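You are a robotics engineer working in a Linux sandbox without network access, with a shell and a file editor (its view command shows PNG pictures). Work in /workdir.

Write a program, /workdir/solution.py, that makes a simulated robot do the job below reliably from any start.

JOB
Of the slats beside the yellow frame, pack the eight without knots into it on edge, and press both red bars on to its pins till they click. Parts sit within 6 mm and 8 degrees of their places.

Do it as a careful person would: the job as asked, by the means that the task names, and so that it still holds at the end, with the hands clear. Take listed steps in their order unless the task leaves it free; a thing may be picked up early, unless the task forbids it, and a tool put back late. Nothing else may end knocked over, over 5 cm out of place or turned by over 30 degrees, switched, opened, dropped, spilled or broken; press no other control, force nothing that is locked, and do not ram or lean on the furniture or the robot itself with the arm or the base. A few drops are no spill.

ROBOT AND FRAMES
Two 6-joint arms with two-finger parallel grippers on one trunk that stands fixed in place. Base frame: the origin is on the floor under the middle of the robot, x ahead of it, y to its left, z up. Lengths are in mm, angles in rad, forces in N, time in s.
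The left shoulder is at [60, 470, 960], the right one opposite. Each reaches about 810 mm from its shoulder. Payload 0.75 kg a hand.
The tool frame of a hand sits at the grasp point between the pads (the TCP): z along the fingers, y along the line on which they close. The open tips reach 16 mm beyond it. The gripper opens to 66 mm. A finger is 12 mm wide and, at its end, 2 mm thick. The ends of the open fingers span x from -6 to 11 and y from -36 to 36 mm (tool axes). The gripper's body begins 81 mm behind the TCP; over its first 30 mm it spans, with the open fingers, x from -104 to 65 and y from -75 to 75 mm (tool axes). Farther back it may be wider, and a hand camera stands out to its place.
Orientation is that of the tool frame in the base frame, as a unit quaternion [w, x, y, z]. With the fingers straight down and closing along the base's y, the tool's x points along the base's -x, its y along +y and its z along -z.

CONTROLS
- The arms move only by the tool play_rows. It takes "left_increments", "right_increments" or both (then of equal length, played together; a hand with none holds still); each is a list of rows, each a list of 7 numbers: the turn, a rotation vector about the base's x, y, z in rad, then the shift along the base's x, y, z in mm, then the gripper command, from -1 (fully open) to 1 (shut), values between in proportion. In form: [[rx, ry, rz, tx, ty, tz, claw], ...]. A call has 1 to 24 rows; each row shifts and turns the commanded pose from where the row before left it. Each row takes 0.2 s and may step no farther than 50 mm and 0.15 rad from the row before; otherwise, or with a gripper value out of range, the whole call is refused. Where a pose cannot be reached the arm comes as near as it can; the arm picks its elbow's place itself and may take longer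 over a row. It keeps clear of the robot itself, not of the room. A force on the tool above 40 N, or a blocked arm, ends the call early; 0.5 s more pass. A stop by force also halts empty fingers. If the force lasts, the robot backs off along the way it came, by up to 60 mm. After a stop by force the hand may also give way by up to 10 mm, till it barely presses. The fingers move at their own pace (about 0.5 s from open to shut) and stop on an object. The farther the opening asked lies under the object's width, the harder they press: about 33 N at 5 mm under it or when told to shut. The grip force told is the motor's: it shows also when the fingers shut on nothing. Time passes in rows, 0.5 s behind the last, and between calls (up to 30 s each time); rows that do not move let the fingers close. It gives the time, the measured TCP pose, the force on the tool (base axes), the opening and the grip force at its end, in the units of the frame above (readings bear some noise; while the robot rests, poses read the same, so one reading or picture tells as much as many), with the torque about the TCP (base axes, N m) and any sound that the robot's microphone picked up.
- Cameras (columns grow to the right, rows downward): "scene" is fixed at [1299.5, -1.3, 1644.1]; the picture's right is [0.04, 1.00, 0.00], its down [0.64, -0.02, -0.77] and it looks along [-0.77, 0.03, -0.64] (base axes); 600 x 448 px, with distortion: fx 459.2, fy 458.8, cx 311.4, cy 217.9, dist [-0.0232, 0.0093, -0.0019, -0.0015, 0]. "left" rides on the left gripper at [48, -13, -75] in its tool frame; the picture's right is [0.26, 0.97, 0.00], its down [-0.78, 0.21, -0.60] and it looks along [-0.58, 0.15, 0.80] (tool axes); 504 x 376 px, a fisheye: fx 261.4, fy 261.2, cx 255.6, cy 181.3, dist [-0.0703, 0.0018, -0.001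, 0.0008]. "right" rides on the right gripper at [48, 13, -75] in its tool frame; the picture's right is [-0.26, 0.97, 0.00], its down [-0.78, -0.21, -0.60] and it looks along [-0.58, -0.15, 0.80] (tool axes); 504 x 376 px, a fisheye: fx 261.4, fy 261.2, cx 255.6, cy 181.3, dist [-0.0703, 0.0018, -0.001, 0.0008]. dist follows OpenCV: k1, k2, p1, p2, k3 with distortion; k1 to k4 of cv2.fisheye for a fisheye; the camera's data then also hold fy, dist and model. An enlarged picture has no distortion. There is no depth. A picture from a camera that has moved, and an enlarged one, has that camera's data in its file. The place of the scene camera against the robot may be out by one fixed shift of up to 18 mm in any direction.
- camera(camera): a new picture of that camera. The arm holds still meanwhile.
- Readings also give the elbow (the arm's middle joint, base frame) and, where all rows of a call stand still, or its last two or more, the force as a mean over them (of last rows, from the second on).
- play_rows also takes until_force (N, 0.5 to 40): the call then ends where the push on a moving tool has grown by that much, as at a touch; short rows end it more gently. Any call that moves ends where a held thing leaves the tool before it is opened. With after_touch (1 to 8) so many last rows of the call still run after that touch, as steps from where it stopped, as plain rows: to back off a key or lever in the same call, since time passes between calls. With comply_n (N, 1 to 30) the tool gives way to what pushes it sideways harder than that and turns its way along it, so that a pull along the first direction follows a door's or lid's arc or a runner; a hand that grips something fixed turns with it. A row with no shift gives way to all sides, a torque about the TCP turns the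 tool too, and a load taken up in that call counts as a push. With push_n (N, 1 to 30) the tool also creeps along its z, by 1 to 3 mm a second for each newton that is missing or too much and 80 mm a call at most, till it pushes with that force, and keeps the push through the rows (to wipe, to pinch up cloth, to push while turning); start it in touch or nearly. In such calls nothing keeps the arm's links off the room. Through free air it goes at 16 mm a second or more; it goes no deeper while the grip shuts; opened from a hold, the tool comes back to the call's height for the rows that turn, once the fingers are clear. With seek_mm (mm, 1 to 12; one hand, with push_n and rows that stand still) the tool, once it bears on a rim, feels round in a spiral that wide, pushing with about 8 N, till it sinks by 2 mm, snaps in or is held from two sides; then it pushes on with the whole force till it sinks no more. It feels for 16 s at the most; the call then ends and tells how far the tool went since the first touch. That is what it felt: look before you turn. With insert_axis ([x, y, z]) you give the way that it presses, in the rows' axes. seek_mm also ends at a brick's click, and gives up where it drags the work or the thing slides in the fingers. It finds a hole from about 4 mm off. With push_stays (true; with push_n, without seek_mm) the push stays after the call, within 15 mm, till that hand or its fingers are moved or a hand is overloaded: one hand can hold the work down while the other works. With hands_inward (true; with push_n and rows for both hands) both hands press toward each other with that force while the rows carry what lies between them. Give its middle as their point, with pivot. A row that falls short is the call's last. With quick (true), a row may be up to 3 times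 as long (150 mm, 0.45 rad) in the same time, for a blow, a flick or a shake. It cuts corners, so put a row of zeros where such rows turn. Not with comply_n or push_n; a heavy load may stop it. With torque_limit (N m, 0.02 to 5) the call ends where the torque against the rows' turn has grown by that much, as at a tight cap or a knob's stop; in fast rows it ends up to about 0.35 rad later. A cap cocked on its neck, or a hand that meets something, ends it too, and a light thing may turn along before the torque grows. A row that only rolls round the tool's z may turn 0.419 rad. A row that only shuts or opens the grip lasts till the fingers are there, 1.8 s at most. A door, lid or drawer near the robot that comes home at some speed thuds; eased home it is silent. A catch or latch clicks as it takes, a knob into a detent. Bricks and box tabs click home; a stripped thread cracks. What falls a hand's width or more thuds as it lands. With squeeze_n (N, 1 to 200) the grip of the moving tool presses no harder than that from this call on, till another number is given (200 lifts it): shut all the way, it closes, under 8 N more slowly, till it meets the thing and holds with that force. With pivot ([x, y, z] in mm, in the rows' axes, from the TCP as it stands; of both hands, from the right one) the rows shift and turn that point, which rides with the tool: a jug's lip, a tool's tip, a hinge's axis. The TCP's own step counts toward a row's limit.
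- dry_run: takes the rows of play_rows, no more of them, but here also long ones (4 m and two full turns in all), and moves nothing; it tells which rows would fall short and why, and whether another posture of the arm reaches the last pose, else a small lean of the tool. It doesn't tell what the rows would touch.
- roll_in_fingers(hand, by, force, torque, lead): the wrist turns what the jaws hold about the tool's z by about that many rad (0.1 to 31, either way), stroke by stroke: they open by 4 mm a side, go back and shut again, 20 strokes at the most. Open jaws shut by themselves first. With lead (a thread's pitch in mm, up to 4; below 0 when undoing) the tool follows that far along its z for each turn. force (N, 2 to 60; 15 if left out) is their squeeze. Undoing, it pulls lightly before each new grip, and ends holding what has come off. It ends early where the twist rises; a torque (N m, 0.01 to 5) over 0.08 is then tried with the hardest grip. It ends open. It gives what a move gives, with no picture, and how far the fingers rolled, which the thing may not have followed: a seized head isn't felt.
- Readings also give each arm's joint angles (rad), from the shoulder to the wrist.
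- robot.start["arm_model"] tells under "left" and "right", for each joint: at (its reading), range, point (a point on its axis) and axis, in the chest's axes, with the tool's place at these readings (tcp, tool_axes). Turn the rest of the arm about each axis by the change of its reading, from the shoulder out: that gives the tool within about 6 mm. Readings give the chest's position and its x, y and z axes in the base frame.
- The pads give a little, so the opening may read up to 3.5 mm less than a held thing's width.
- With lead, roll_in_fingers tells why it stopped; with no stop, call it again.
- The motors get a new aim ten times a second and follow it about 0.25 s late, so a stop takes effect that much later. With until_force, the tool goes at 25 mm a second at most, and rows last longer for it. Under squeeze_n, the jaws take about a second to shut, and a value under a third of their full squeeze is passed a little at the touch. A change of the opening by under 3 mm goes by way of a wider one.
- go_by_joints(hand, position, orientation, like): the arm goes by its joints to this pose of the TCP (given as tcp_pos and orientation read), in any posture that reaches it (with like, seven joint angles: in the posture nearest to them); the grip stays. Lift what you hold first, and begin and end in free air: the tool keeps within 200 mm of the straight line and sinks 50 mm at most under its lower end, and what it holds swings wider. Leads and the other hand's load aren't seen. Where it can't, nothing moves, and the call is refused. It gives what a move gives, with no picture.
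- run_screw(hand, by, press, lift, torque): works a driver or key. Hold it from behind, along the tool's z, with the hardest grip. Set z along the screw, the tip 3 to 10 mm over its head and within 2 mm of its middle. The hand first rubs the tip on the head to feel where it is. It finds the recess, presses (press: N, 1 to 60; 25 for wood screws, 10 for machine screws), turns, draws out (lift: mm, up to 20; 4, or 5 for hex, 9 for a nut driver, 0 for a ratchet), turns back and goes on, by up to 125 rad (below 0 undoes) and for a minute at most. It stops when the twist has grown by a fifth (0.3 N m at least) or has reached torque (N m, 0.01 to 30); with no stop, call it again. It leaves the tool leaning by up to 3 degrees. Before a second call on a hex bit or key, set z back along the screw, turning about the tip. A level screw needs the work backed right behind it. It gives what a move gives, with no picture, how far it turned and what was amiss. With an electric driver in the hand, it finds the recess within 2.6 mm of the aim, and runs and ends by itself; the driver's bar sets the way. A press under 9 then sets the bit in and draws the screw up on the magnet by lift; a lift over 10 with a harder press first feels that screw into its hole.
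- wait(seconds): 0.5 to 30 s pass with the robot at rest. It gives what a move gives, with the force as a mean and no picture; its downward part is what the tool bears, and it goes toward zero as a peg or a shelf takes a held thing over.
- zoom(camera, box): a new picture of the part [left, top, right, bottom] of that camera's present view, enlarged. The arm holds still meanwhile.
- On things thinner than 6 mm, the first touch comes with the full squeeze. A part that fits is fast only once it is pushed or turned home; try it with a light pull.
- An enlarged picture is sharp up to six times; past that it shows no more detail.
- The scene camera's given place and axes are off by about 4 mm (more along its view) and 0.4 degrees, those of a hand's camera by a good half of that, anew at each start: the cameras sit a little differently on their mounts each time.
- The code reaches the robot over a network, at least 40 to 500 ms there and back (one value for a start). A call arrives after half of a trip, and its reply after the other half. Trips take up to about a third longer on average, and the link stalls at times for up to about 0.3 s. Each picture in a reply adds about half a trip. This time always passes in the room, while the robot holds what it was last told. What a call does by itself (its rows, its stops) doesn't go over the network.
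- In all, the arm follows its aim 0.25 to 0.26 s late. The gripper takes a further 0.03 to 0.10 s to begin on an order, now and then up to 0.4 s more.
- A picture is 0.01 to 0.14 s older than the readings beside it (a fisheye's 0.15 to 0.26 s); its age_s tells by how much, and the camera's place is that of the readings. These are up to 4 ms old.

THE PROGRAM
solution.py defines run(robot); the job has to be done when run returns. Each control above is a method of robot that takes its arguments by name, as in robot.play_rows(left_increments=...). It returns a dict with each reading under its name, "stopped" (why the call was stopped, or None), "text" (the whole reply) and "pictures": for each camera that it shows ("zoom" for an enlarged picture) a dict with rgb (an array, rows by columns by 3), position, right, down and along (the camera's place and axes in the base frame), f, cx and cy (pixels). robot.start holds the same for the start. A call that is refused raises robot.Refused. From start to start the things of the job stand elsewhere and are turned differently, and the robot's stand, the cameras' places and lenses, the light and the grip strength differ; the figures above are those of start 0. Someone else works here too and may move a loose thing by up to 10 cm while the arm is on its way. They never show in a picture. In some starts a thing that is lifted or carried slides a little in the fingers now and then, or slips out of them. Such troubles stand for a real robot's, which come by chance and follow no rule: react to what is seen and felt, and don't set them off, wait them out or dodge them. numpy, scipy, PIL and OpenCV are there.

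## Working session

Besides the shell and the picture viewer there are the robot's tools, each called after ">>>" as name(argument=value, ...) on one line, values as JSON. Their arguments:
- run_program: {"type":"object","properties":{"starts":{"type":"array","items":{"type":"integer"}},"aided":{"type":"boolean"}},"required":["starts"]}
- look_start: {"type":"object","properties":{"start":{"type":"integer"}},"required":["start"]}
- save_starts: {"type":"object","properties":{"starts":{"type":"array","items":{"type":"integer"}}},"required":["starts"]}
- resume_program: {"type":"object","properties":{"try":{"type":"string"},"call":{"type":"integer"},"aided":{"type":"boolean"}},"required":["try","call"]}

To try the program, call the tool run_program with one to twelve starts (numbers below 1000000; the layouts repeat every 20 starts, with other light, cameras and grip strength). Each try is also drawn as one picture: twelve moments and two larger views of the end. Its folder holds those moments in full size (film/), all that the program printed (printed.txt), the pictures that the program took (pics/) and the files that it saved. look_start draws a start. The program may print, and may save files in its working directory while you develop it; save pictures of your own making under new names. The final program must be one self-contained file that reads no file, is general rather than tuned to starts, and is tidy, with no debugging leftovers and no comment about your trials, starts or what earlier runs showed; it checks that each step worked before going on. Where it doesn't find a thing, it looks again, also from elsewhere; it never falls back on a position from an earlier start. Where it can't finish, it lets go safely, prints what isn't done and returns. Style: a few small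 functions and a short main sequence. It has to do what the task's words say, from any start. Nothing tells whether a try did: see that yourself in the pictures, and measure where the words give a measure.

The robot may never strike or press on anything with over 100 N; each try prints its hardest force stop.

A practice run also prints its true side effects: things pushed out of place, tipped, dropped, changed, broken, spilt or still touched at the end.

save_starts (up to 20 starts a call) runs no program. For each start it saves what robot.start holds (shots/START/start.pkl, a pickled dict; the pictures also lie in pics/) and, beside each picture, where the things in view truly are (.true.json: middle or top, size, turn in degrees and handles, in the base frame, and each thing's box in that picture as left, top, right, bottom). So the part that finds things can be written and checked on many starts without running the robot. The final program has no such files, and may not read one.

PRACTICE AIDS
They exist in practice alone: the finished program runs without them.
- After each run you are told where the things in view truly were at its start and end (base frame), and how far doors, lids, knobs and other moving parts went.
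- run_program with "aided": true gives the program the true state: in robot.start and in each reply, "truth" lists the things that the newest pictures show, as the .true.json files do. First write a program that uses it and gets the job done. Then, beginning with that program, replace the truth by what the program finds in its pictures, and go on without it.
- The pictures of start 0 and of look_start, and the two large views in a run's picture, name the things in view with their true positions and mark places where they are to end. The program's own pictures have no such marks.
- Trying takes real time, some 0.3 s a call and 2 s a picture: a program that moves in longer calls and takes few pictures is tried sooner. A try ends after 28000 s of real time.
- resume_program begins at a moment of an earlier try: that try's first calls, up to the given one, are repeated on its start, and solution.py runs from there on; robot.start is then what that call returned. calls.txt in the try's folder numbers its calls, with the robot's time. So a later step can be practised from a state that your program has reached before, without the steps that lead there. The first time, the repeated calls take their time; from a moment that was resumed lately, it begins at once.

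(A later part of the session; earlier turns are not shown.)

```bash
cd /workdir; cat src/10_geom.py src/20_parts.py src/30_vision.py
```

```text
import functools
import itertools

import cv2
import numpy as np
from numpy.linalg import inv, norm
from scipy.linalg import block_diag
from scipy.spatial.transform import Rotation


# ---------------------------------------------------------------- poses (4 x 4 matrices, mm and rad)

def rx(a):
    return np.array([[1, 0, 0], [0, np.cos(a), -np.sin(a)], [0, np.sin(a), np.cos(a)]])


def ry(a):
    return np.array([[np.cos(a), 0, np.sin(a)], [0, 1, 0], [-np.sin(a), 0, np.cos(a)]])


def rz(a):
    return np.array([[np.cos(a), -np.sin(a), 0], [np.sin(a), np.cos(a), 0], [0, 0, 1]])


def pose(position=(0, 0, 0), axes=np.eye(3)):
    T = np.zeros((*np.broadcast_shapes(np.shape(position)[:-1], np.shape(axes)[:-2]), 4, 4))
    T[..., :3, :3], T[..., :3, 3], T[..., 3, 3] = axes, position, 1
    return T


def apply(T, points):
    return np.asarray(points) @ T[:3, :3].T + T[:3, 3]


def nudged(T, step):
    """T turned about its own origin by step[:3] and shifted by step[3:], both in the outer axes."""
    return pose(T[:3, 3] + step[3:], cv2.Rodrigues(np.array(step[:3], float))[0] @ T[:3, :3])


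def shifted(T, shift):
    return pose(shift) @ T


def step_between(A, B):
    return np.r_[Rotation.from_matrix(B[:3, :3] @ A[:3, :3].T).as_rotvec(), B[:3, 3] - A[:3, 3]]


def heading(T):
    return np.arctan2(T[1, 0], T[0, 0])


def spread(turn, shift):
    """A covariance for step_between() from standard deviations, one number or three for each half."""
    return np.diag(np.r_[np.broadcast_to(turn, 3), np.broadcast_to(shift, 3)] ** 2.0)


class Trouble(Exception):
    """A step did not work."""


# ---------------------------------------------------------------- the parts

def yellow(rgb):
    return np.clip(((rgb[..., :2].min(-1) - rgb[..., 2]) / (rgb.sum(-1) + 30) - 0.09) / 0.05, 0, 1)


def red(rgb):
    return np.clip(((rgb[..., 0] - rgb[..., 1:].max(-1)) / (rgb.sum(-1) + 30) - 0.14) / 0.08, 0, 1)


def wood(rgb):
    warm = (rgb[..., 0] - rgb[..., 2] + np.clip(rgb[..., 0] - 190, 0, 40)) / (rgb.sum(-1) + 30)
    return np.clip(warm / 0.03, 0, 1) * np.clip((rgb[..., 0] - 60) / 30, 0, 1) * (1 - yellow(rgb)) * (1 - red(rgb))


class Solid:
    """A part made of boxes, with its colour and with points along its edges, at least so many on each."""

    def __init__(self, boxes, colour, at_least=1):
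        self.boxes, self.colour = np.sort(np.array(boxes, float), axis=1), colour
        self.size = np.ptp(self.boxes.reshape(-1, 3), axis=0)
        self.corners = np.array([c for box in self.boxes for c in itertools.product(*box.T)])
        rows = []
        for box, axis, u, v in itertools.product(self.boxes, range(3), (0, 1), (0, 1)):
            along, a, b = np.roll(np.eye(3), -axis, axis=0)
            count = max(at_least, int(np.ptp(box @ along) / 3.5))
            for t in (np.arange(count) + 0.5) / count:
                point = (box[0] + t * (box[1] - box[0])) * along + box[u] * a + box[v] * b
                rows.append([point, along, (2 * u - 1) * a + (2 * v - 1) * b])
        self.edges = np.array(rows).transpose(1, 0, 2)

    def hit(self, eye, points, until=np.inf):
        """Which rays from the eye through these points meet the solid (before until, 1 being the point)."""
        t = (self.boxes[None] - eye) / (points - eye + 1e-9)[:, None, None]
        enter, leave = t.min(2).max(-1), t.max(2).min(-1)
        return ((enter < leave) & (leave > 0) & (enter < until)).any(1)

    def distance(self, points):
        """How near these points come to the solid; below zero where one is inside."""
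        beyond = np.maximum(self.boxes[:, 0] - points[:, None], points[:, None] - self.boxes[:, 1])
        return (norm(np.maximum(beyond, 0), axis=-1) + np.minimum(beyond.max(-1), 0)).min()

    def outline(self, eye):
        """Points of the outline as seen from the eye, its direction there and its outward normal."""
        points, along, outward = self.edges
        normal = np.cross(points - eye, along)
        normal *= (np.sign((normal * outward).sum(1)) / (norm(normal, axis=1) + 1e-9))[:, None]
        keep = ~self.hit(eye, points + 1.2 * normal) & self.hit(eye, points - 0.3 * normal)
        return points[keep], along[keep], normal[keep]


def block(length, width, height, colour):
    half = np.array([length, width, height]) / 2
    return Solid([[-half, half]], colour, 14)


# Slats and bars have their origin in the middle. The frame has it on the table, with x along the packed slats.
SLAT, BAR = block(220, 50, 15, wood), block(164, 24, 16, red)
BED, GAP, POST_TOP, PIN_TOP, PIN_X = 15, 124, 66, 80, 68
FRAME = Solid([box for s in (1, -1) for box in (
    [[s * 56.5, -78, 0], [s * 80, 78, BED]],
    [[-114, s * 38, 0], [114, s * 62, 5]],
    [[s * 114, -62, 0], [s * 117, 62, 29.5]],
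    [[58.3, s * 62.2, BED], [77.7, s * 78, POST_TOP]],
    [[-58.3, s * 62.2, BED], [-77.7, s * 78, POST_TOP]])], yellow)
PINS = Solid([[[x - 4, y - 4, POST_TOP], [x + 4, y + 4, PIN_TOP]] for x in (-PIN_X, PIN_X) for y in (-70, 70)], None)
FOOTPRINT = Solid([[[-117, -62, -20], [117, 62, 40]], [[-80, -78, -20], [80, 78, 40]]], None)
ROBOT_BASE = Solid([[[0, -700, 700], [185, 700, 855]]], None)


@functools.cache
def hand_shape(opening, fingers_only=False):
    """The room that a hand takes up, in its tool frame: body, camera, block, and the fingers as stepped wedges."""
    boxes = [] if fingers_only else [[[-35, -75, -112], [35, 75, -81]], [[-35, -45, -200], [35, 45, -112]],
                                     [[35, -36, -115], [68, 36, -72]], [[-104, -22, -140], [-35, 22, -98]]]
    for side, back in itertools.product((1, -1), np.arange(0, 90, 10)):
        wide, inner, outer = min(7 + 0.36 * back, 32), 0.11 * back, min(3 + 0.3 * back, 25)
        boxes.append([[-wide, side * (opening / 2 + inner), 16 - back], [wide, side * (opening / 2 + outer), 6 - back]])
    return Solid(boxes, None)


def clearance(solid, T, other, place):
    """The distance between two solids at these poses."""
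    between = inv(place) @ T
    return min(other.distance(apply(between, solid.edges[0][::3])),
               solid.distance(apply(inv(between), other.edges[0][::3])))


def overlaps(solid, T, others):
    """Whether a solid at this pose reaches well into one of the others, given as (solid, pose)."""
    core = apply(T, (solid.edges[0] - 7 * solid.edges[2])[::3] * [0.95, 1, 1])
    return any(other.distance(apply(inv(place), core)) < 0 for other, place in others)


def same_spot(A, B):
    return norm(A[:3, 3] - B[:3, 3]) < 12


def shapes(parts):
    return [(part.solid, part.place()) for part in parts]


class Part:
    """A solid with its pose and the doubt in it: in the room, or in the frame of what holds it."""

    def __init__(self, solid, T, doubt, holder=None):
        self.solid, self.pose, self.doubt, self.holder, self.knots = solid, T, doubt, holder, 0

    def place(self, trial={}):
        T = nudged(self.pose, trial[self]) if self in trial else self.pose
        return self.holder.place(trial) @ T if self.holder else T

    def corners(self):
        return apply(self.place(), self.solid.corners)

    def correct(self, step):
        self.pose = nudged(self.pose, step)

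    def drift(self):
        """The doubt that is added before each look: a part slides between the pads or on what bears it."""
        if self.holder and not isinstance(self.holder, Part):
            return spread([0.002, 0.04, 0.002], [2, 0.1, 2])
        return spread([0.0005, 0.0005, 0.02], [2, 2, 0.1])

# ---------------------------------------------------------------- pictures

CONTRAST = np.array([[0.15, 0.15, 0.15], [0.6, 0, -0.6], [0.35, -0.7, 0.35]]).T


def white_balance(picture):
    """Gains that take a strong colour cast out. The dark parts of a picture are mostly the robot, which is grey."""
    rgb = picture["rgb"][picture["rgb"].max(-1) > 15].astype(float)
    dark = rgb[rgb.sum(1) < np.percentile(rgb.sum(1), 25)]
    cast = np.log(dark.mean(0) / dark.mean())
    return np.exp(np.clip(cast, -0.04, 0.08) - cast)


class View:
    """A picture with its camera's data."""

    def __init__(self, picture, gains=1):
        self.data, self.rgb = picture, np.minimum(picture["rgb"] * gains, 255).astype(np.float32)
        axes = np.array([picture["right"], picture["down"], picture["along"]], float).T
        self.pose = pose(picture["position"], Rotation.from_matrix(axes).as_matrix())

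    def pixels(self, points):
        """Where points, given in the camera's frame, show."""
        d, k = self.data, self.data.get("dist")
        if d.get("model") == "fisheye":
            r = norm(points[..., :2], axis=-1, keepdims=True) + 1e-9
            t = np.arctan2(r, points[..., 2:])
            xy = points[..., :2] / r * t * np.polyval([*k[::-1], 1], t * t)
        else:
            xy = points[..., :2] / np.maximum(points[..., 2:], 1)
            if k is not None:
                q = np.minimum((xy * xy).sum(-1, keepdims=True), 2)
                xy = xy * (1 + k[0] * q + k[1] * q * q + 2 * (xy @ [k[3], k[2]])[..., None]) + q * [k[3], k[2]]
        return xy * [d["f"], d.get("fy", d["f"])] + [d["cx"], d["cy"]]

    def project(self, points):
        return self.pixels(apply(inv(self.pose), points))

    def colours(self, uv):
        uv = uv.astype(np.float32)
        return cv2.remap(self.rgb, uv[..., 0], uv[..., 1], cv2.INTER_LINEAR)

    def shows(self, uv, margin=0):
        return ((uv > margin) & (uv < np.array(self.rgb.shape[1::-1]) - 1 - margin)).all(-1)

    def off_centre(self, points):
        uv = self.project(points)
        return np.where(self.shows(uv), norm(uv / self.rgb.shape[1::-1] - 0.5, axis=-1), np.inf)


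def in_sight(eye, points, hidden_by, until=1):
    """Which points none of these solids, given as (solid, pose), hides from the eye."""
    free = np.ones(len(points), bool)
    for solid, place in hidden_by:
        free &= ~solid.hit(apply(inv(place), eye), apply(inv(place), points), until)
    return free


def match_outline(view, solid, T, reach, hidden_by):
    """Looks for the outline of a solid, expected at T in the camera's frame, up to reach pixels to both sides.

    Gives the outline's points that are in sight, the picture's normals there and the edge found for each (or nan).
    """
    eye = inv(T)[:3, 3]
    points, along, normal = solid.outline(eye)
    uv = view.pixels(apply(T, points))
    keep = view.shows(uv, 4)
    keep &= in_sight(eye, points + 2 * normal, hidden_by) & in_sight(eye, points - 2 * normal, hidden_by)
    points, along, normal, uv = points[keep], along[keep], normal[keep], uv[keep]
    if not len(points):
        return points, uv, uv
    tangent = view.pixels(apply(T, points + along)) - uv
    tangent /= norm(tangent, axis=1, keepdims=True) + 1e-9
    across = tangent[:, ::-1] * [1, -1]
    across *= np.sign(((view.pixels(apply(T, points + normal)) - uv) * across).sum(1, keepdims=True))
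    steps = np.arange(-reach - 3, reach + 3.1, 0.5)
    line = uv[:, None] + steps[:, None] * across[:, None]
    rgb = sum(view.colours(line + s * tangent[:, None]) for s in (-1.5, 0, 1.5)) / 3
    slope = norm((rgb[:, 8:-4] - rgb[:, 4:-8]) @ CONTRAST, axis=-1)
    inside, outside = solid.colour(rgb[:, :-12]), solid.colour(rgb[:, 12:])
    peak = (slope >= np.roll(slope, 1, 1)) & (slope >= np.roll(slope, -1, 1))
    valid = (rgb[:, 12:].max(-1) > 8) & peak
    backed = ~in_sight(eye, points - 1.5 * normal, [one for one in hidden_by if one[0].colour is solid.colour], np.inf)
    strength = np.minimum(slope, np.where(backed, 8, 40)[:, None]) * (1 - 0.6 * np.abs(outside - backed[:, None]))
    score = valid * strength * inside * np.exp(-0.5 * (steps[6:-6] / reach) ** 2)
    row, best = np.arange(len(uv)), score[:, 1:-1].argmax(1) + 1
    a, b, c = (slope[row, best + i] for i in (-1, 0, 1))
    offset = steps[6:-6][best] + 0.25 * np.clip((c - a) / (2 * b - a - c + 1e-6), -1, 1)
    offset[score[row, best] < 2] = np.nan
    clear = view.colours(uv[None] - 2 * across[None])[0].max(-1) > 60
    keep = clear | np.isfinite(offset)
    return points[keep], across[keep], (uv + offset[:, None] * across)[keep]


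def fit(sights, expected, covariance, reach):
    """Finds the unknowns x that lay the outlines of solids on the edges in pictures.

    A sight is (view, solid, place, hidden_by): place(x) is the solid's pose in the camera's frame, hidden_by lists
    (solid, pose in the first one's frame). Gives x, its covariance and, for each sight, the outline's points in
    sight and which of them lie on an edge.
    """
    x, prior = expected, inv(covariance)
    probes = np.diag(np.sqrt(np.diag(covariance))) * 0.01
    for reach in np.geomspace(reach, 2.5, int(3 + 2.5 * np.log(reach / 2.5))):
        rows, found = [], []
        for view, solid, place, hidden_by in sights:
            points, across, edge = match_outline(view, solid, place(x), reach, hidden_by)
            errors = [((edge - view.pixels(apply(place(x + p), points))) * across).sum(1) for p in (0, *probes)]
            rows.append(np.c_[errors[0], (errors[0] - errors[1:]).T / np.diag(probes)])
            found.append((points, np.abs(errors[0]) < 1.3))
        rows = np.vstack(rows)
        rows = rows[np.isfinite(rows[:, 0])]
        error, jacobian, dx = rows[:, 0], rows[:, 1:], 0 * x
        for _ in range(6):
            weight = 1 / (1 + ((error - jacobian @ dx) / (reach / 5)) ** 2) / (1 + reach / 2) ** 2
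            information = jacobian.T @ (jacobian * weight[:, None]) + prior
            dx = np.linalg.solve(information, jacobian.T @ (weight * error) - prior @ (x - expected))
        x = x + dx
    return x, inv(information), found


def at_ends(solid, found):
    """Which points of the outline at a solid's two ends lie on edges."""
    return np.concatenate([on_edge[np.abs(points[:, 0]) > solid.size[0] / 2 - 1] for points, on_edge in found])


def borne_out(solid, found, strictly):
    """Whether enough of a solid's outline lies on edges; strictly, also in each picture and at its ends."""
    on_edge = np.concatenate([some for _, some in found])
    groups = [on_edge, at_ends(solid, found), *(some for _, some in found)]
    enough = [group.sum() > 0.45 * len(group) - 6 for group in groups]
    return len(on_edge) > 40 and all(enough) if strictly else enough[0]


def locate(views, solid, T, covariance, reach, hidden_by):
    """The pose of a solid near T, and the share of its outline that was found in the picture that shows it worst.

    The first picture is the scene camera's. A second is from a hand, whose pose may be a little off.
    """
    def sight(index, view):
        def place(x):
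            return inv(nudged(view.pose, x[6 * index:][:6]) if index else view.pose) @ nudged(T, x[:6])
        return view, solid, place, [(other, inv(T) @ where) for other, where in hidden_by]

    covariance = block_diag(covariance, *[spread(0.005, 2.5)] * (len(views) - 1))
    x, _, found = fit([sight(*one) for one in enumerate(views)], np.zeros(len(covariance)), covariance, reach)
    share = min((on_edge.sum() + 3) / (len(on_edge) + 3) for _, on_edge in found)
    return nudged(T, x[:6]), share * min(1, len(found[-1][1]) / (0.35 * solid.size[0]))


def locate_twice(views, solid, T, *how):
    """Locates a block by its whole outline and, as its sides may be dark, by its upper face. Gives poses and shares."""
    face, axis = solid.boxes[0].copy(), np.abs(T[2, :3]).argmax()
    face[:, axis] = np.sign(T[2, axis]) * face[1, axis] * np.array([0.98, 1])
    return zip(*(locate(views, shape, T, *how) for shape in (solid, Solid([face], solid.colour))))


# ---------------------------------------------------------------- top views

def top_view(views, origin, shape, cell):
    """The level plane through origin, x down the rows and y along them, each cell from the view that centres it."""
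    grid = origin + cell * np.dstack([*np.indices(shape), np.zeros(shape)])
    off = np.array([view.off_centre(grid) for view in views])
    images = [view.colours(view.project(grid)) for view in views]
    return np.choose(off.argmin(0)[..., None], images) * np.isfinite(off.min(0))[..., None]


def rectangles(image, colour, length, width):
    """Yields (score, row, column, angle) for places where a rectangle of this colour and size (cells) has edges."""
    height, across = image.shape[:2]
    side = int(np.hypot(height, across))
    layers = np.dstack([cv2.GaussianBlur(image, (0, 0), 0.7) @ CONTRAST, colour(image)]).astype(np.float32)
    best, angles = np.zeros((height, across), np.float32), np.zeros((height, across))
    for angle in np.arange(-90, 90, 1.5):
        turn = cv2.getRotationMatrix2D((across / 2, height / 2), -angle, 1)
        turn[:, 2] += (side - across) / 2, (side - height) / 2
        turned = cv2.warpAffine(layers, turn, (side, side))
        along, over = (np.minimum(sum(np.abs(cv2.Sobel(turned[..., i], -1, *d, scale=0.25)) for i in range(3)), 25)
                       for d in ((1, 0), (0, 1)))
        sides, ends = cv2.blur(along, (2, length)), cv2.blur(over, (width, 2))
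        edges = np.abs(np.roll(sides, width // 2, 1) * np.roll(sides, -(width // 2), 1)) ** 0.5 \
            + np.abs(np.roll(ends, length // 2, 0) * np.roll(ends, -(length // 2), 0)) ** 0.5
        inner = (width - 6, length - 6)
        score = (edges - 3 * cv2.blur(along, inner)) * np.clip(cv2.blur(turned[..., 3], inner) * 2.5 - 1.5, 0, 1)
        score = cv2.warpAffine(score, turn, (across, height), flags=cv2.WARP_INVERSE_MAP | cv2.INTER_LINEAR)
        angles[score > best] = np.radians(angle)
        best = np.maximum(best, score)
    while best.max() > 5:
        row, column = np.unravel_index(best.argmax(), best.shape)
        yield best[row, column], row, column, angles[row, column]
        box = cv2.boxPoints(((float(column), float(row)), (1.6 * width, 1.6 * length), -np.degrees(angles[row, column])))
        cv2.fillConvexPoly(best, box.astype(np.int32), 0)


def guesses(views, corner, shape, solid, roll=0):
    """Yields (score, pose) for where the solid seems to rest, rolled by this angle, on the plane through corner."""
    length, width, height = np.abs(rx(roll)) @ solid.size
    image = top_view(views, corner + [0, 0, height], shape, 2)
    for score, row, column, angle in rectangles(image, solid.colour, int(length / 2), int(width / 2)):
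        yield score, pose(corner + [2 * row, 2 * column, height / 2], rz(angle) @ rx(roll))


def stray_guesses(views, solid, spot):
    """Yields poses in which a part may lie near the spot: flat, tilted or on edge, on the table or on something else."""
    for view, height, roll in itertools.product(views, (0, BED, POST_TOP), (0, np.pi / 2)):
        for score, T in itertools.islice(guesses([view], spot + [-190, -190, height], (200, 190), solid, roll), 4):
            for tilt in (0, 0.4, -0.4)[:3 if height == 0 and not roll else 1] if score > 12 else ():
                yield shifted(T, [0, 0, 20 * abs(tilt)]) @ pose(axes=rx(tilt))


def find_strays(views, solid, starts, table, hidden_by):
    """Yields (merit, part) for the parts that both pictures show near these poses; tilt and height count against one."""
    for start in starts:
        poses, shares = locate_twice(views, solid, start, spread([0.06, 0.06, 0.05], [5, 5, 6]), 10, hidden_by)
        for T, share in zip(poses, shares):
            if np.mean(shares) > 0.7 + (T[2, 3] - table) / 1000 and apply(T, solid.corners)[:, 2].min() > table - 5:
                tilt = np.arccos(min(1, np.abs(T[2, :3]).max()))
                yield share - 0.2 * tilt, Part(solid, T, spread([0.1, 0.1, 0.02], 3))


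def look_alike(view, one, other):
    """Whether two parts of a kind cover the same place in a picture."""
    ends, others = (view.project(apply(part.pose, [[-80, 0, 0], [80, 0, 0]])) for part in (one, other))
    apart = min(norm(ends - others, axis=1).max(), norm(ends - others[::-1], axis=1).max())
    return one.solid is other.solid and apart < 0.1 * norm(ends[1] - ends[0])


def knottiness(view, T, hidden_by):
    """How much darker than the wood all round it the darkest spot on a slat's upper face is."""
    grid = apply(T, np.dstack([*np.meshgrid(np.arange(-107, 108), np.arange(-22, 23)), np.full((45, 215), 7.5)]))
    green = cv2.blur(view.colours(view.project(grid))[..., 1], (5, 5))
    free = in_sight(view.pose[:3, 3], grid.reshape(-1, 3), hidden_by).reshape(green.shape)
    inner = cv2.erode(np.pad(free[1:-1, 1:-1], 1).astype(np.uint8), np.ones((1, 7))) > 0
    around = np.where(inner, 255, green)
    for _ in range(45):
        around = np.maximum(green, cv2.erode(around, np.ones((3, 3))))
    return ((around - green) / (around + 1)).max()


def find_frame(view, table, inside):
    """The frame's rough pose in a whole picture of the scene camera: where its outline has yellow inside only."""
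    origin, cell = np.array([150, -500, table + 10]), 4
    mask = yellow(top_view([view], origin, (150, 250), cell))
    row, column = np.unravel_index(cv2.blur(mask, (45, 55), borderType=cv2.BORDER_CONSTANT).argmax(), mask.shape)
    centre = origin + [cell * row, cell * column, -10]
    shifts = np.array(list(itertools.product(range(-100, 101, 4), range(-60, 61, 4), [0])))[:, None]
    options = []
    for angle in np.radians(np.arange(-90, 90, 4)):
        T = pose(centre, rz(angle))
        eye = apply(inv(T), view.pose[:3, 3])
        points, _, normal = FRAME.outline(eye)
        some = np.flatnonzero(in_sight(eye, points - 3 * normal, inside))[::3]
        inner, outer = (yellow(view.colours(view.project(apply(T, (points + s * normal)[some]) + shifts))) for s in (-3, 4))
        score = (inner - outer).mean(1)
        options.append((score.max(), angle, *shifts[score.argmax(), 0]))
    _, angle, *shift = max(options)
    return pose(centre + shift, rz(angle))
```

```bash
cd /workdir; cat src/40_arm.py src/50_bench.py
```

```text
# ---------------------------------------------------------------- an arm

DOWN = np.diag([-1.0, 1, -1])
LIMITS = np.array([[-2.9, -1.75, 0.48, -2.4, 0.2, -3.02], [2.9, 1.2, 2.9, 2.4, 2.17, 3.02]])
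SLACK = np.array([0.0015, 0.004, 0.005, 0.005, 0.006, 0.005])
HAND_CORNERS = hand_shape(66).corners


class Arm:
    """An arm with six joints. It knows how far its joints trail their aims and how wrong their readings are.

    Its errors are six offsets of the joints, six of the shoulder's pose and six of the camera's pose on the hand.
    """

    def __init__(self, robot, hand):
        self.robot, self.hand, self.side = robot, hand, 1 if hand == "left" else -1
        model = robot.start["arm_model"][hand]
        shoulder, elbow, wrist = np.array(model["point"])[[1, 3, 5]]
        self.shoulder = pose(shoulder + robot.start["chest position"])
        self.links = norm([elbow - shoulder, wrist - elbow, model["tcp"] - wrist], axis=1)
        self.bend = np.arccos((elbow - shoulder)[2] / self.links[0]) * np.sign((elbow - shoulder)[0]) - model["at"][1]
        self.clicked = False
        self.read(robot.start)
        self.mount = inv(self.shoulder @ self.forward(self.q)) @ View(robot.start["pictures"][hand]).pose
        self.errors = np.zeros(18)
        self.doubt = block_diag(spread(0.025, 0.025), spread(0.007, 12), spread(0.005, 2.5))
        self.lags = np.array([[3.5, 19, 14.6, 4, 3.9, 2.7], [-3.5, 3.2, 0.4, -3, -2.9, -6.3]]) / 1000
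        self.aim, self.rising, self.opening, self.load = None, np.zeros(6, bool), 66, None

    def forward(self, q):
        """The tool's pose in the shoulder's frame."""
        waist, forearm = rz(-self.side * q[0]), ry(q[1] + q[2])
        axes = waist @ forearm @ rz(-self.side * q[3]) @ ry(q[4]) @ rz(-self.side * q[5])
        wrist = waist @ (self.links[0] * ry(q[1] + self.bend)[:, 2] + self.links[1] * forearm[:, 2])
        return pose(wrist + self.links[2] * axes[:, 2], axes)

    def inverse(self, T):
        """The joints for poses in the shoulder's frame; out of reach, the arm is all but stretched toward them."""
        upper, lower, tool = self.links
        x, y, z = np.moveaxis(T[..., :3, 3] - tool * T[..., :3, 2], -1, 0)
        elbow = np.arccos(np.clip((x * x + y * y + z * z - upper ** 2 - lower ** 2) / (2 * upper * lower), -1, 0.97))
        waist = np.arctan2(y, x)
        lift = np.arctan2(np.hypot(x, y), z) - np.arctan2(lower * np.sin(elbow), upper + lower * np.cos(elbow))
        forearm = Rotation.from_euler("ZY", np.stack([waist, lift + elbow], -1).reshape(-1, 2)).as_matrix()
        wrist = forearm.reshape(*x.shape, 3, 3).swapaxes(-1, -2) @ T[..., :3, :3]
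        twist, roll = np.arctan2(wrist[..., 1, 2], wrist[..., 0, 2]), np.arctan2(wrist[..., 2, 1], -wrist[..., 2, 0])
        return np.stack([-self.side * waist, lift - self.bend, elbow + self.bend, -self.side * twist,
                         np.arccos(np.clip(wrist[..., 2, 2], -1, 1)), -self.side * roll], -1)

    def read(self, reply):
        """Takes in a reply and gives its reason for a stop. The tool's position refines the coarse joint angles."""
        q = np.delete(reply[self.hand + "_joint angles"], 2)
        tip = self.forward(q)[:3, 3]
        levers = np.array([self.forward(q + step)[:3, 3] - tip for step in 1e-4 * np.eye(6)]).T / 1e-4
        self.q = q + np.linalg.pinv(levers) @ (reply[self.hand + "_tcp_pos"] - self.shoulder[:3, 3] - tip)
        self.width = reply[self.hand + "_grip_width"]
        self.clicked |= any(line.startswith("heard") and ("snap" in line or "click" in line)
                            for line in reply.get("text", "").splitlines())
        return reply.get("stopped")

    def place(self, trial={}):
        """Where the tool truly is."""
        errors = self.errors + trial.get(self, 0)
        return nudged(self.shoulder, errors[6:12]) @ self.forward(self.q + errors[:6])

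    def camera(self, trial={}):
        return self.place(trial) @ nudged(self.mount, (self.errors + trial.get(self, 0))[12:])

    def correct(self, step):
        self.errors = self.errors + step

    def drift(self):
        return block_diag(spread(0.002, 0.003), spread(0, 0.7), spread(0, 0))

    def joints_for(self, T):
        return self.inverse(inv(nudged(self.shoulder, self.errors[6:12])) @ np.asarray(T)) - self.errors[:6]

    def strain(self, T):
        """How awkward poses are for the arm: about 0 when they are easy, 1 at a limit, and far more beyond it."""
        q = self.joints_for(T)
        margin = np.minimum(q - LIMITS[0], LIMITS[1] - q)
        return (np.exp(-np.maximum(margin, 0) / [0.2, 0.2, 0.2, 0.2, 0.2, 0.05]) + 100 * (margin < 0)).sum(-1)

    def play(self, rows, **options):
        """Plays rows of turn and shift, and gives the reason why they were stopped, if they were."""
        for first in range(0, len(rows), 24):
            some = [[*map(float, row), 1 - self.opening / 33] for row in rows[first:first + 24]]
            stopped = self.read(self.robot.play_rows(**{self.hand + "_increments": some}, **options))
            if stopped:
                self.aim = None
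                return stopped

    def check(self, stopped):
        if self.load and (self.width < 6 or "left the tool" in (stopped or "")):
            self.unload()
            raise Trouble(f"a part slipped out of the {self.hand} hand")
        if stopped:
            raise Trouble(f"the {self.hand} arm was stopped: {stopped}")

    def take_aim(self):
        """Sends the arm to where it is, so that its commanded pose is known."""
        q, T = self.q, self.shoulder @ self.forward(self.q)
        turn = np.roll(Rotation.from_matrix(T[:3, :3]).as_quat(), 1)
        self.check(self.read(self.robot.go_by_joints(hand=self.hand, position=T[:3, 3].tolist(),
                                                     orientation=turn.tolist(), like=np.insert(q, 2, 0).tolist())))
        self.aim = q

    def follow(self, path):
        """Goes through these joint angles, aiming beyond them by what each joint trails."""
        if self.aim is None:
            self.take_aim()
        rows, at = [], self.q
        for q in path:
            moves = np.abs(q - at) > 0.0005
            self.rising, at = np.where(moves, q > at, self.rising), np.where(moves, q, at)
            lag = np.where(self.rising, self.lags[1], self.lags[0])
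            lag[1] += np.sin(q[1] + self.bend) * (0.0047 if self.rising[1] else 0.0247)
            aim = np.where(moves, q - lag, self.aim)
            step = step_between(self.forward(self.aim), self.forward(aim))
            parts = int(max(norm(step[:3]) / 0.145, norm(step[3:]) / 48)) + 1
            rows += [step / parts] * parts
            self.aim = aim
        self.check(self.play(rows + [np.zeros(6)]))

    def line(self, A, B, pace):
        """The joints along the straight way from pose A to pose B, at about pace mm a row."""
        step = step_between(A, B)
        return self.joints_for([nudged(A, share * step) for share in eased(norm(step * [200, 200, 200, 1, 1, 1]) / pace)])

    def move(self, T, pace=8):
        if self.strain(T) > 100:
            raise Trouble(f"the {self.hand} arm does not reach")
        self.follow(self.line(self.place(), T, pace))

    def learn(self, goal, start):
        """Adjusts the lags of the joints that have made a longer move through free air."""
        far = np.abs(goal - start) > 0.015
        self.lags[self.rising.astype(int), range(6)] += 0.3 * far * np.clip(self.q - goal, -0.006, 0.006)

    def settle(self, T, slack=1.0, pace=8):
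        """Moves to a pose, and corrects the joints that have stuck short of it."""
        start, goal, beyond = self.q, self.joints_for(T), 0
        self.move(T, pace)
        self.learn(goal, start)
        for _ in range(4):
            miss = goal - self.q
            wrong = np.abs(miss) > slack * SLACK
            if not wrong.any():
                break
            beyond = wrong * ((miss > 0) == self.rising) * (beyond + 0.7 * miss)
            self.follow([np.where(wrong, goal + beyond, self.q)])

    def raised(self, T, level):
        """T, lifted if need be so that neither the hand nor its load is below this level."""
        corners = [HAND_CORNERS] + ([apply(self.load.pose, self.load.solid.corners)] if self.load else [])
        return shifted(T, [0, 0, max(0, level - apply(T, np.vstack(corners))[:, 2].min())])

    def travel(self, T, level):
        """Goes straight up to the level, across without sinking below it, and straight down to T.

        On the way across, the joints of the wrist turn evenly and the others keep the load on a straight line.
        """
        if self.strain(T) > 100:
            raise Trouble(f"the {self.hand} arm does not reach")
        A, B = self.raised(self.place(), level), self.raised(T, level)
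        start, goal = self.joints_for([A, B])
        middle, across = self.load.pose[:3, 3] if self.load else np.zeros(3), []
        for share in eased(max(norm((goal - start)[:3]) / 0.055, norm((goal - start)[3:]) / 0.09)):
            q, spot = start + share * (goal - start), apply(A + share * (B - A), middle)
            for _ in range(12):
                P = nudged(self.shoulder, self.errors[6:12]) @ self.forward(q + self.errors[:6])
                q[:3] += 0.7 * (self.joints_for(self.raised(shifted(P, spot - apply(P, middle)), level)) - q)[:3]
            across.append(q)
        self.follow([*self.line(self.place(), A, 20), *across, *self.line(B, T, 20)])
        self.learn(self.joints_for(T), start)

    def press(self, force, shift=(0, 0, 0), **options):
        """Presses straight down with this force, while it shifts by so much."""
        self.play([np.r_[0, 0, 0, shift] / 8] * 8, push_n=force, insert_axis=[0, 0, -1], **options)
        self.aim = None

    def withdraw(self):
        """Lifts a load straight up or draws the empty hand back, wherever it is aimed."""
        way = [0, 0, 1] if self.load else -self.place()[:3, 2]
        self.play([np.r_[0, 0, 0, way] * 8] * 7)
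        self.aim = None

    def unload(self):
        """Notes that the hand is empty. What it held is taken to be where it was last."""
        if self.load and self.load.holder is self:
            self.load.pose, self.load.holder = self.load.place(), None
        self.load = None

    def open(self, opening):
        self.unload()
        self.opening = opening
        self.play([np.zeros(6)])

    def shut(self, width):
        self.opening = 0
        self.play([np.zeros(6)] * 2)
        if not width - 5 < self.width < width + 2:
            raise Trouble(f"the {self.hand} hand shut to {self.width:.0f} mm, not {width:.0f}")

    def take(self, part, grip):
        """Shuts the fingers on a part; grip is the tool's pose in the part's frame."""
        self.shut(span(part.solid, grip))
        self.load, self.taken_at, part.holder, part.pose = part, self.place(), self, inv(grip)
        part.doubt = spread([0.01, 0.03, 0.01], [2, 0.5, 2])


def eased(count):
    """Shares from 0 to 1 for a move of about so many rows that starts and ends gently."""
    t = np.linspace(0, 1, int(count) + 2 + (count > 1))[1:]
    return t * t * (3 - 2 * t)


# ---------------------------------------------------------------- what is where

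KNOTTY = 0.2


class Bench:
    """The arms and the parts, all in the frame of the scene camera's data."""

    def __init__(self, robot):
        self.robot, self.arms = robot, [Arm(robot, "left"), Arm(robot, "right")]
        self.scene = View(robot.start["pictures"]["scene"])
        self.gains = {camera: white_balance(picture) for camera, picture in robot.start["pictures"].items()}
        self.table, self.row, self.placer, self.helper = 800, None, None, None
        self.frame, self.pack, self.current, self.surveyed = None, None, None, False
        self.loose, self.packed, self.clipped, self.rejects = [], [], [], []

    @property
    def level(self):
        """The height above which things are carried."""
        return 15 + max([self.table + PIN_TOP] + [part.corners()[:, 2].max() for part in self.loose])

    @property
    def built(self):
        """The frame and what is in and on it."""
        return [part for part in (self.frame, self.pack, *self.clipped) if part]

    @property
    def face(self):
        """The y, in the frame, of the pack's face. The pack grows from the far side toward the placer."""
        return self.placer.side * (15 * len(self.packed) - GAP / 2)

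    def is_raised(self, part):
        return part.pose[2, 3] > self.table + 12

    def to_do(self):
        """The kind of part that goes into the frame next, and how many of it are still needed."""
        return (SLAT, 8 - len(self.packed)) if len(self.packed) < 8 else (BAR, 2 - len(self.clipped))

    def usable(self):
        solid, count = self.to_do()
        return [part for part in self.loose if part.solid is solid and part.knots < KNOTTY][:count]

    def set_packed(self, slats):
        """Notes which slats stand in the frame; together they are one solid."""
        boxes = [apply(slat.pose, SLAT.boxes[0]) for slat in slats]
        self.packed = slats
        self.pack = Part(Solid(boxes, wood), np.eye(4), spread(0.001, 0.3), self.frame) if slats else None

    def miss(self, part, place):
        """How far a part's corners are at most from this place in the frame, along each of the frame's axes."""
        return np.abs(apply(inv(self.frame.pose), part.corners()) - apply(place, part.solid.corners)).max(0)

    def picture(self, camera):
        return View(self.robot.camera(camera=camera)["pictures"][camera], self.gains[camera])

    def zoom(self, points):
        uv, size = self.scene.project(points), self.scene.rgb.shape[1::-1]
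        box = np.clip([uv.min(0) - 8, uv.max(0) + 8], 0, size).astype(int)
        return View(self.robot.zoom(camera="scene", box=box.ravel().tolist())["pictures"]["zoom"], self.gains["scene"])

    def park(self, arm):
        """Takes a hand aside. One that holds something stays near where it took it, but not over the frame."""
        def cost(T):
            nearness = 200 - norm((T @ arm.load.pose - self.frame.pose)[:2, 3])
            return arm.strain(T) + 0.002 * norm(T - arm.taken_at) + 0.02 * max(0, nearness)

        spot = pose([240, arm.side * 400, self.table + 230], DOWN)
        if arm.load:
            spot = min((arm.raised(shifted(arm.taken_at, [0, y, 0]), self.level) for y in range(-300, 301, 20)), key=cost)
        arm.travel(spot, self.level)

    def find_frame(self):
        """Finds the frame anew, and with it the height of the table."""
        inside = [(part.solid, part.pose) for part in self.built[1:]]
        rough = find_frame(self.picture("scene"), self.table, inside)
        view = self.zoom(apply(rough, 1.2 * FRAME.corners))
        doubt = spread([0.005, 0.005, 0.1], [20, 20, 1 if self.frame else 20])
        T, share = locate([view], FRAME, rough, doubt, 14, [(solid, rough @ place) for solid, place in inside])
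        if share < 0.45:
            raise Trouble("the frame is not found")
        self.frame = self.frame or Part(FRAME, T, None)
        self.frame.pose, self.frame.doubt, self.table = T, spread(0.003, 1), T[2, 3]

    def knots(self, view, solid, T):
        """How knotty a part is. A slat that had knots at first keeps them, though they may be covered now."""
        if solid is not SLAT or T[2, 3] > self.table + 18:
            return 0
        seen = knottiness(view, T, [*shapes(self.built + self.loose), (PINS, self.frame.pose)])
        return max([seen] + [one.knots for one in self.rejects if same_spot(one.pose, T)])

    def take_stock(self, views, strays, flat):
        """Lists the loose parts: the best of these strays, and those of the guesses for flat ones that hold true."""
        def view_of(T):
            return min(views, key=lambda view: view.off_centre(T[:3, 3]))

        self.loose = []
        for _, part in sorted(strays, key=lambda stray: -stray[0]):
            if not (overlaps(part.solid, part.pose, shapes(self.built + self.loose))
                    or any(look_alike(self.scene, part, other) for other in self.loose)):
                part.knots = self.knots(view_of(part.pose), part.solid, part.pose)
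                self.loose.append(part)
        for solid, guess in flat:
            known, view = shapes(self.built + self.loose), view_of(guess)
            poses, shares = locate_twice([view], solid, guess, spread([0.002, 0.002, 0.05], [5, 5, 1]), 6, known)
            part = Part(solid, poses[np.argmax(shares)], spread([0.003, 0.003, 0.01], 1))
            part.knots = self.knots(view, solid, part.pose)
            if np.mean(shares) > (0.4 if part.knots > KNOTTY else 0.72):
                if not overlaps(solid, part.pose, [*known, (FOOTPRINT, self.frame.pose)]):
                    self.loose.append(part)

    def search(self, solid, y):
        """Gives (merit, part) for what a hand's camera and the scene camera both show near y, however it lies."""
        arm, spot = max(self.arms, key=lambda arm: arm.side * y), np.array([self.row, y, self.table])
        posts = [pose(spot, rx(-arm.side * tilt)) @ pose([-130, 0, 260], DOWN) for tilt in (0, 0.15, 0.3, 0.45, 0.6)]
        arm.opening = 66
        arm.travel(next((T for T in posts if arm.strain(T) < 1), posts[-1]), self.level + 40)
        views = [self.zoom(spot + list(itertools.product((-170, 200), (-170, 170), (0, 90)))), self.picture(arm.hand)]
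        views[1].pose, hidden_by = arm.camera(), [*shapes(self.built), (hand_shape(66, True), arm.place())]
        self.park(arm)
        starts = [*stray_guesses(views, solid, spot), *([self.current.place()] if self.current else [])]
        return find_strays(views, solid, starts, self.table, hidden_by)

    def find_loose(self, in_doubt):
        """Finds the slats and bars. In doubt, and while some are missing, it searches from where the last one was."""
        centre = self.frame.pose[:3, 3] * [1, 0, 1]
        views = [self.zoom(centre + [[x, y + dy, 15] for x in (-260, 180) for dy in (-150, 150)])
                 for y in range(-650, 651, 260)]
        flat = [(solid, T) for solid in (SLAT, BAR)
                for _, T in guesses(views, centre + [-300, -800, 0], (280, 800), solid)]
        self.row = self.row or np.median([T[0, 3] for _, T in flat[:8]] + [centre[0]])
        flat = [(solid, T) for solid, T in flat if -120 < T[0, 3] - self.row < 220]
        unmoved = [part for part in self.loose + self.rejects if not (part is self.current or self.is_raised(part))]
        strays, lost, (solid, count) = [], self.current.place()[1, 3] if self.current else 0, self.to_do()
        self.take_stock(views, strays, flat)
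        for y in lost + np.array(sorted(range(-1300, 1301, 130), key=abs)):
            if abs(y) < 700 and (in_doubt or len(self.usable()) < count and not any(map(self.is_raised, self.usable()))):
                strays += [(merit, next((one for one in unmoved if same_spot(one.pose, part.pose)), part))
                           for merit, part in self.search(solid, y)]
                self.take_stock(views, strays, flat)
                in_doubt = False
        if not self.current:
            self.rejects = [part for part in self.loose if part.knots > KNOTTY]

    def survey(self, in_doubt):
        """Takes the hands aside and finds the parts. The arm on the frame's side is to place them."""
        for arm in sorted(self.arms, key=lambda arm: bool(arm.load)):
            self.park(arm)
        self.find_frame()
        if not self.placer:
            for arm in self.arms:
                self.calibrate(arm)
            self.helper, self.placer = sorted(self.arms, key=lambda arm: arm.side * self.frame.pose[1, 3])
        if not any(arm.load for arm in self.arms):
            self.find_loose(in_doubt)
            self.surveyed = True

    def look(self, arms, parts, reach=16):
        """Corrects the parts' poses and the arms' errors from the arms' cameras and an enlarged scene picture."""
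        eyes = [(self.picture(arm.hand), arm) for arm in arms]
        eyes.append((self.zoom(np.vstack([part.corners() for part in parts])), None))
        unknowns = list(dict.fromkeys([*parts, *arms, *(part.holder for part in parts if part.holder)]))
        cuts = np.cumsum([len(thing.doubt) for thing in unknowns])[:-1]

        def sight(view, arm, part):
            def place(x):
                trial = dict(zip(unknowns, np.split(x, cuts)))
                return inv(arm.camera(trial) if arm else view.pose) @ part.place(trial)
            others = shapes({*self.built, *parts} - {part})
            others += [(hand_shape(round(one.width), one is arm), one.place()) for one in self.arms]
            return view, part.solid, place, [(solid, inv(part.place()) @ T) for solid, T in others]

        sights = [sight(view, arm, part) for part in parts for view, arm in eyes]
        doubt = block_diag(*(thing.doubt + thing.drift() for thing in unknowns))
        lengthwise, results = np.pad(parts[0].pose[:3, 0], (3, len(doubt) - 6)), []
        for widen, slide, bonus in (1, 0, 0.05), (1, 7, 0), (1, -7, 0), (2.5, 0, 0):
            x, covariance, found = fit(sights, slide * lengthwise, doubt * widen ** 2, reach * widen)
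            if all(borne_out(part.solid, found[i * len(eyes):][:len(eyes)], i == 0) for i, part in enumerate(parts)):
                ends = at_ends(parts[0].solid, found[:len(eyes)])
                results.append(((ends.sum() + 3) / (len(ends) + 3) + bonus, x, covariance))
                if results[-1][0] > 0.87:
                    break
        if not results:
            raise Trouble("a part is not where it was expected")
        _, x, covariance = max(results, key=lambda result: result[0])
        for thing, index in zip(unknowns, np.split(np.arange(len(x)), cuts)):
            thing.correct(x[index])
            thing.doubt = covariance[np.ix_(index, index)]

    def calibrate(self, arm):
        """Looks at the frame with the hand turned in different ways, which shows the arm's errors."""
        way = self.frame.pose[:3, 3] - arm.shoulder[:3, 3]
        heading = rz(np.arctan2(way[1], way[0]))
        for back, lean, roll, reach in (170, 0.1, 0, 50), (130, 0.5, 1.3, 25), (60, 0.6, 2.5, 25):
            axes = heading @ ry(-lean) @ rz(-arm.side * roll) @ DOWN
            spots = [pose(self.frame.pose[:3, 3] + heading @ [-back - more, 0, 125], axes) for more in range(0, 300, 20)]
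            arm.travel(next((T for T in spots if arm.strain(T) < 1), spots[-1]), self.level)
            self.look([arm], [self.frame], reach)
        self.park(arm)
```

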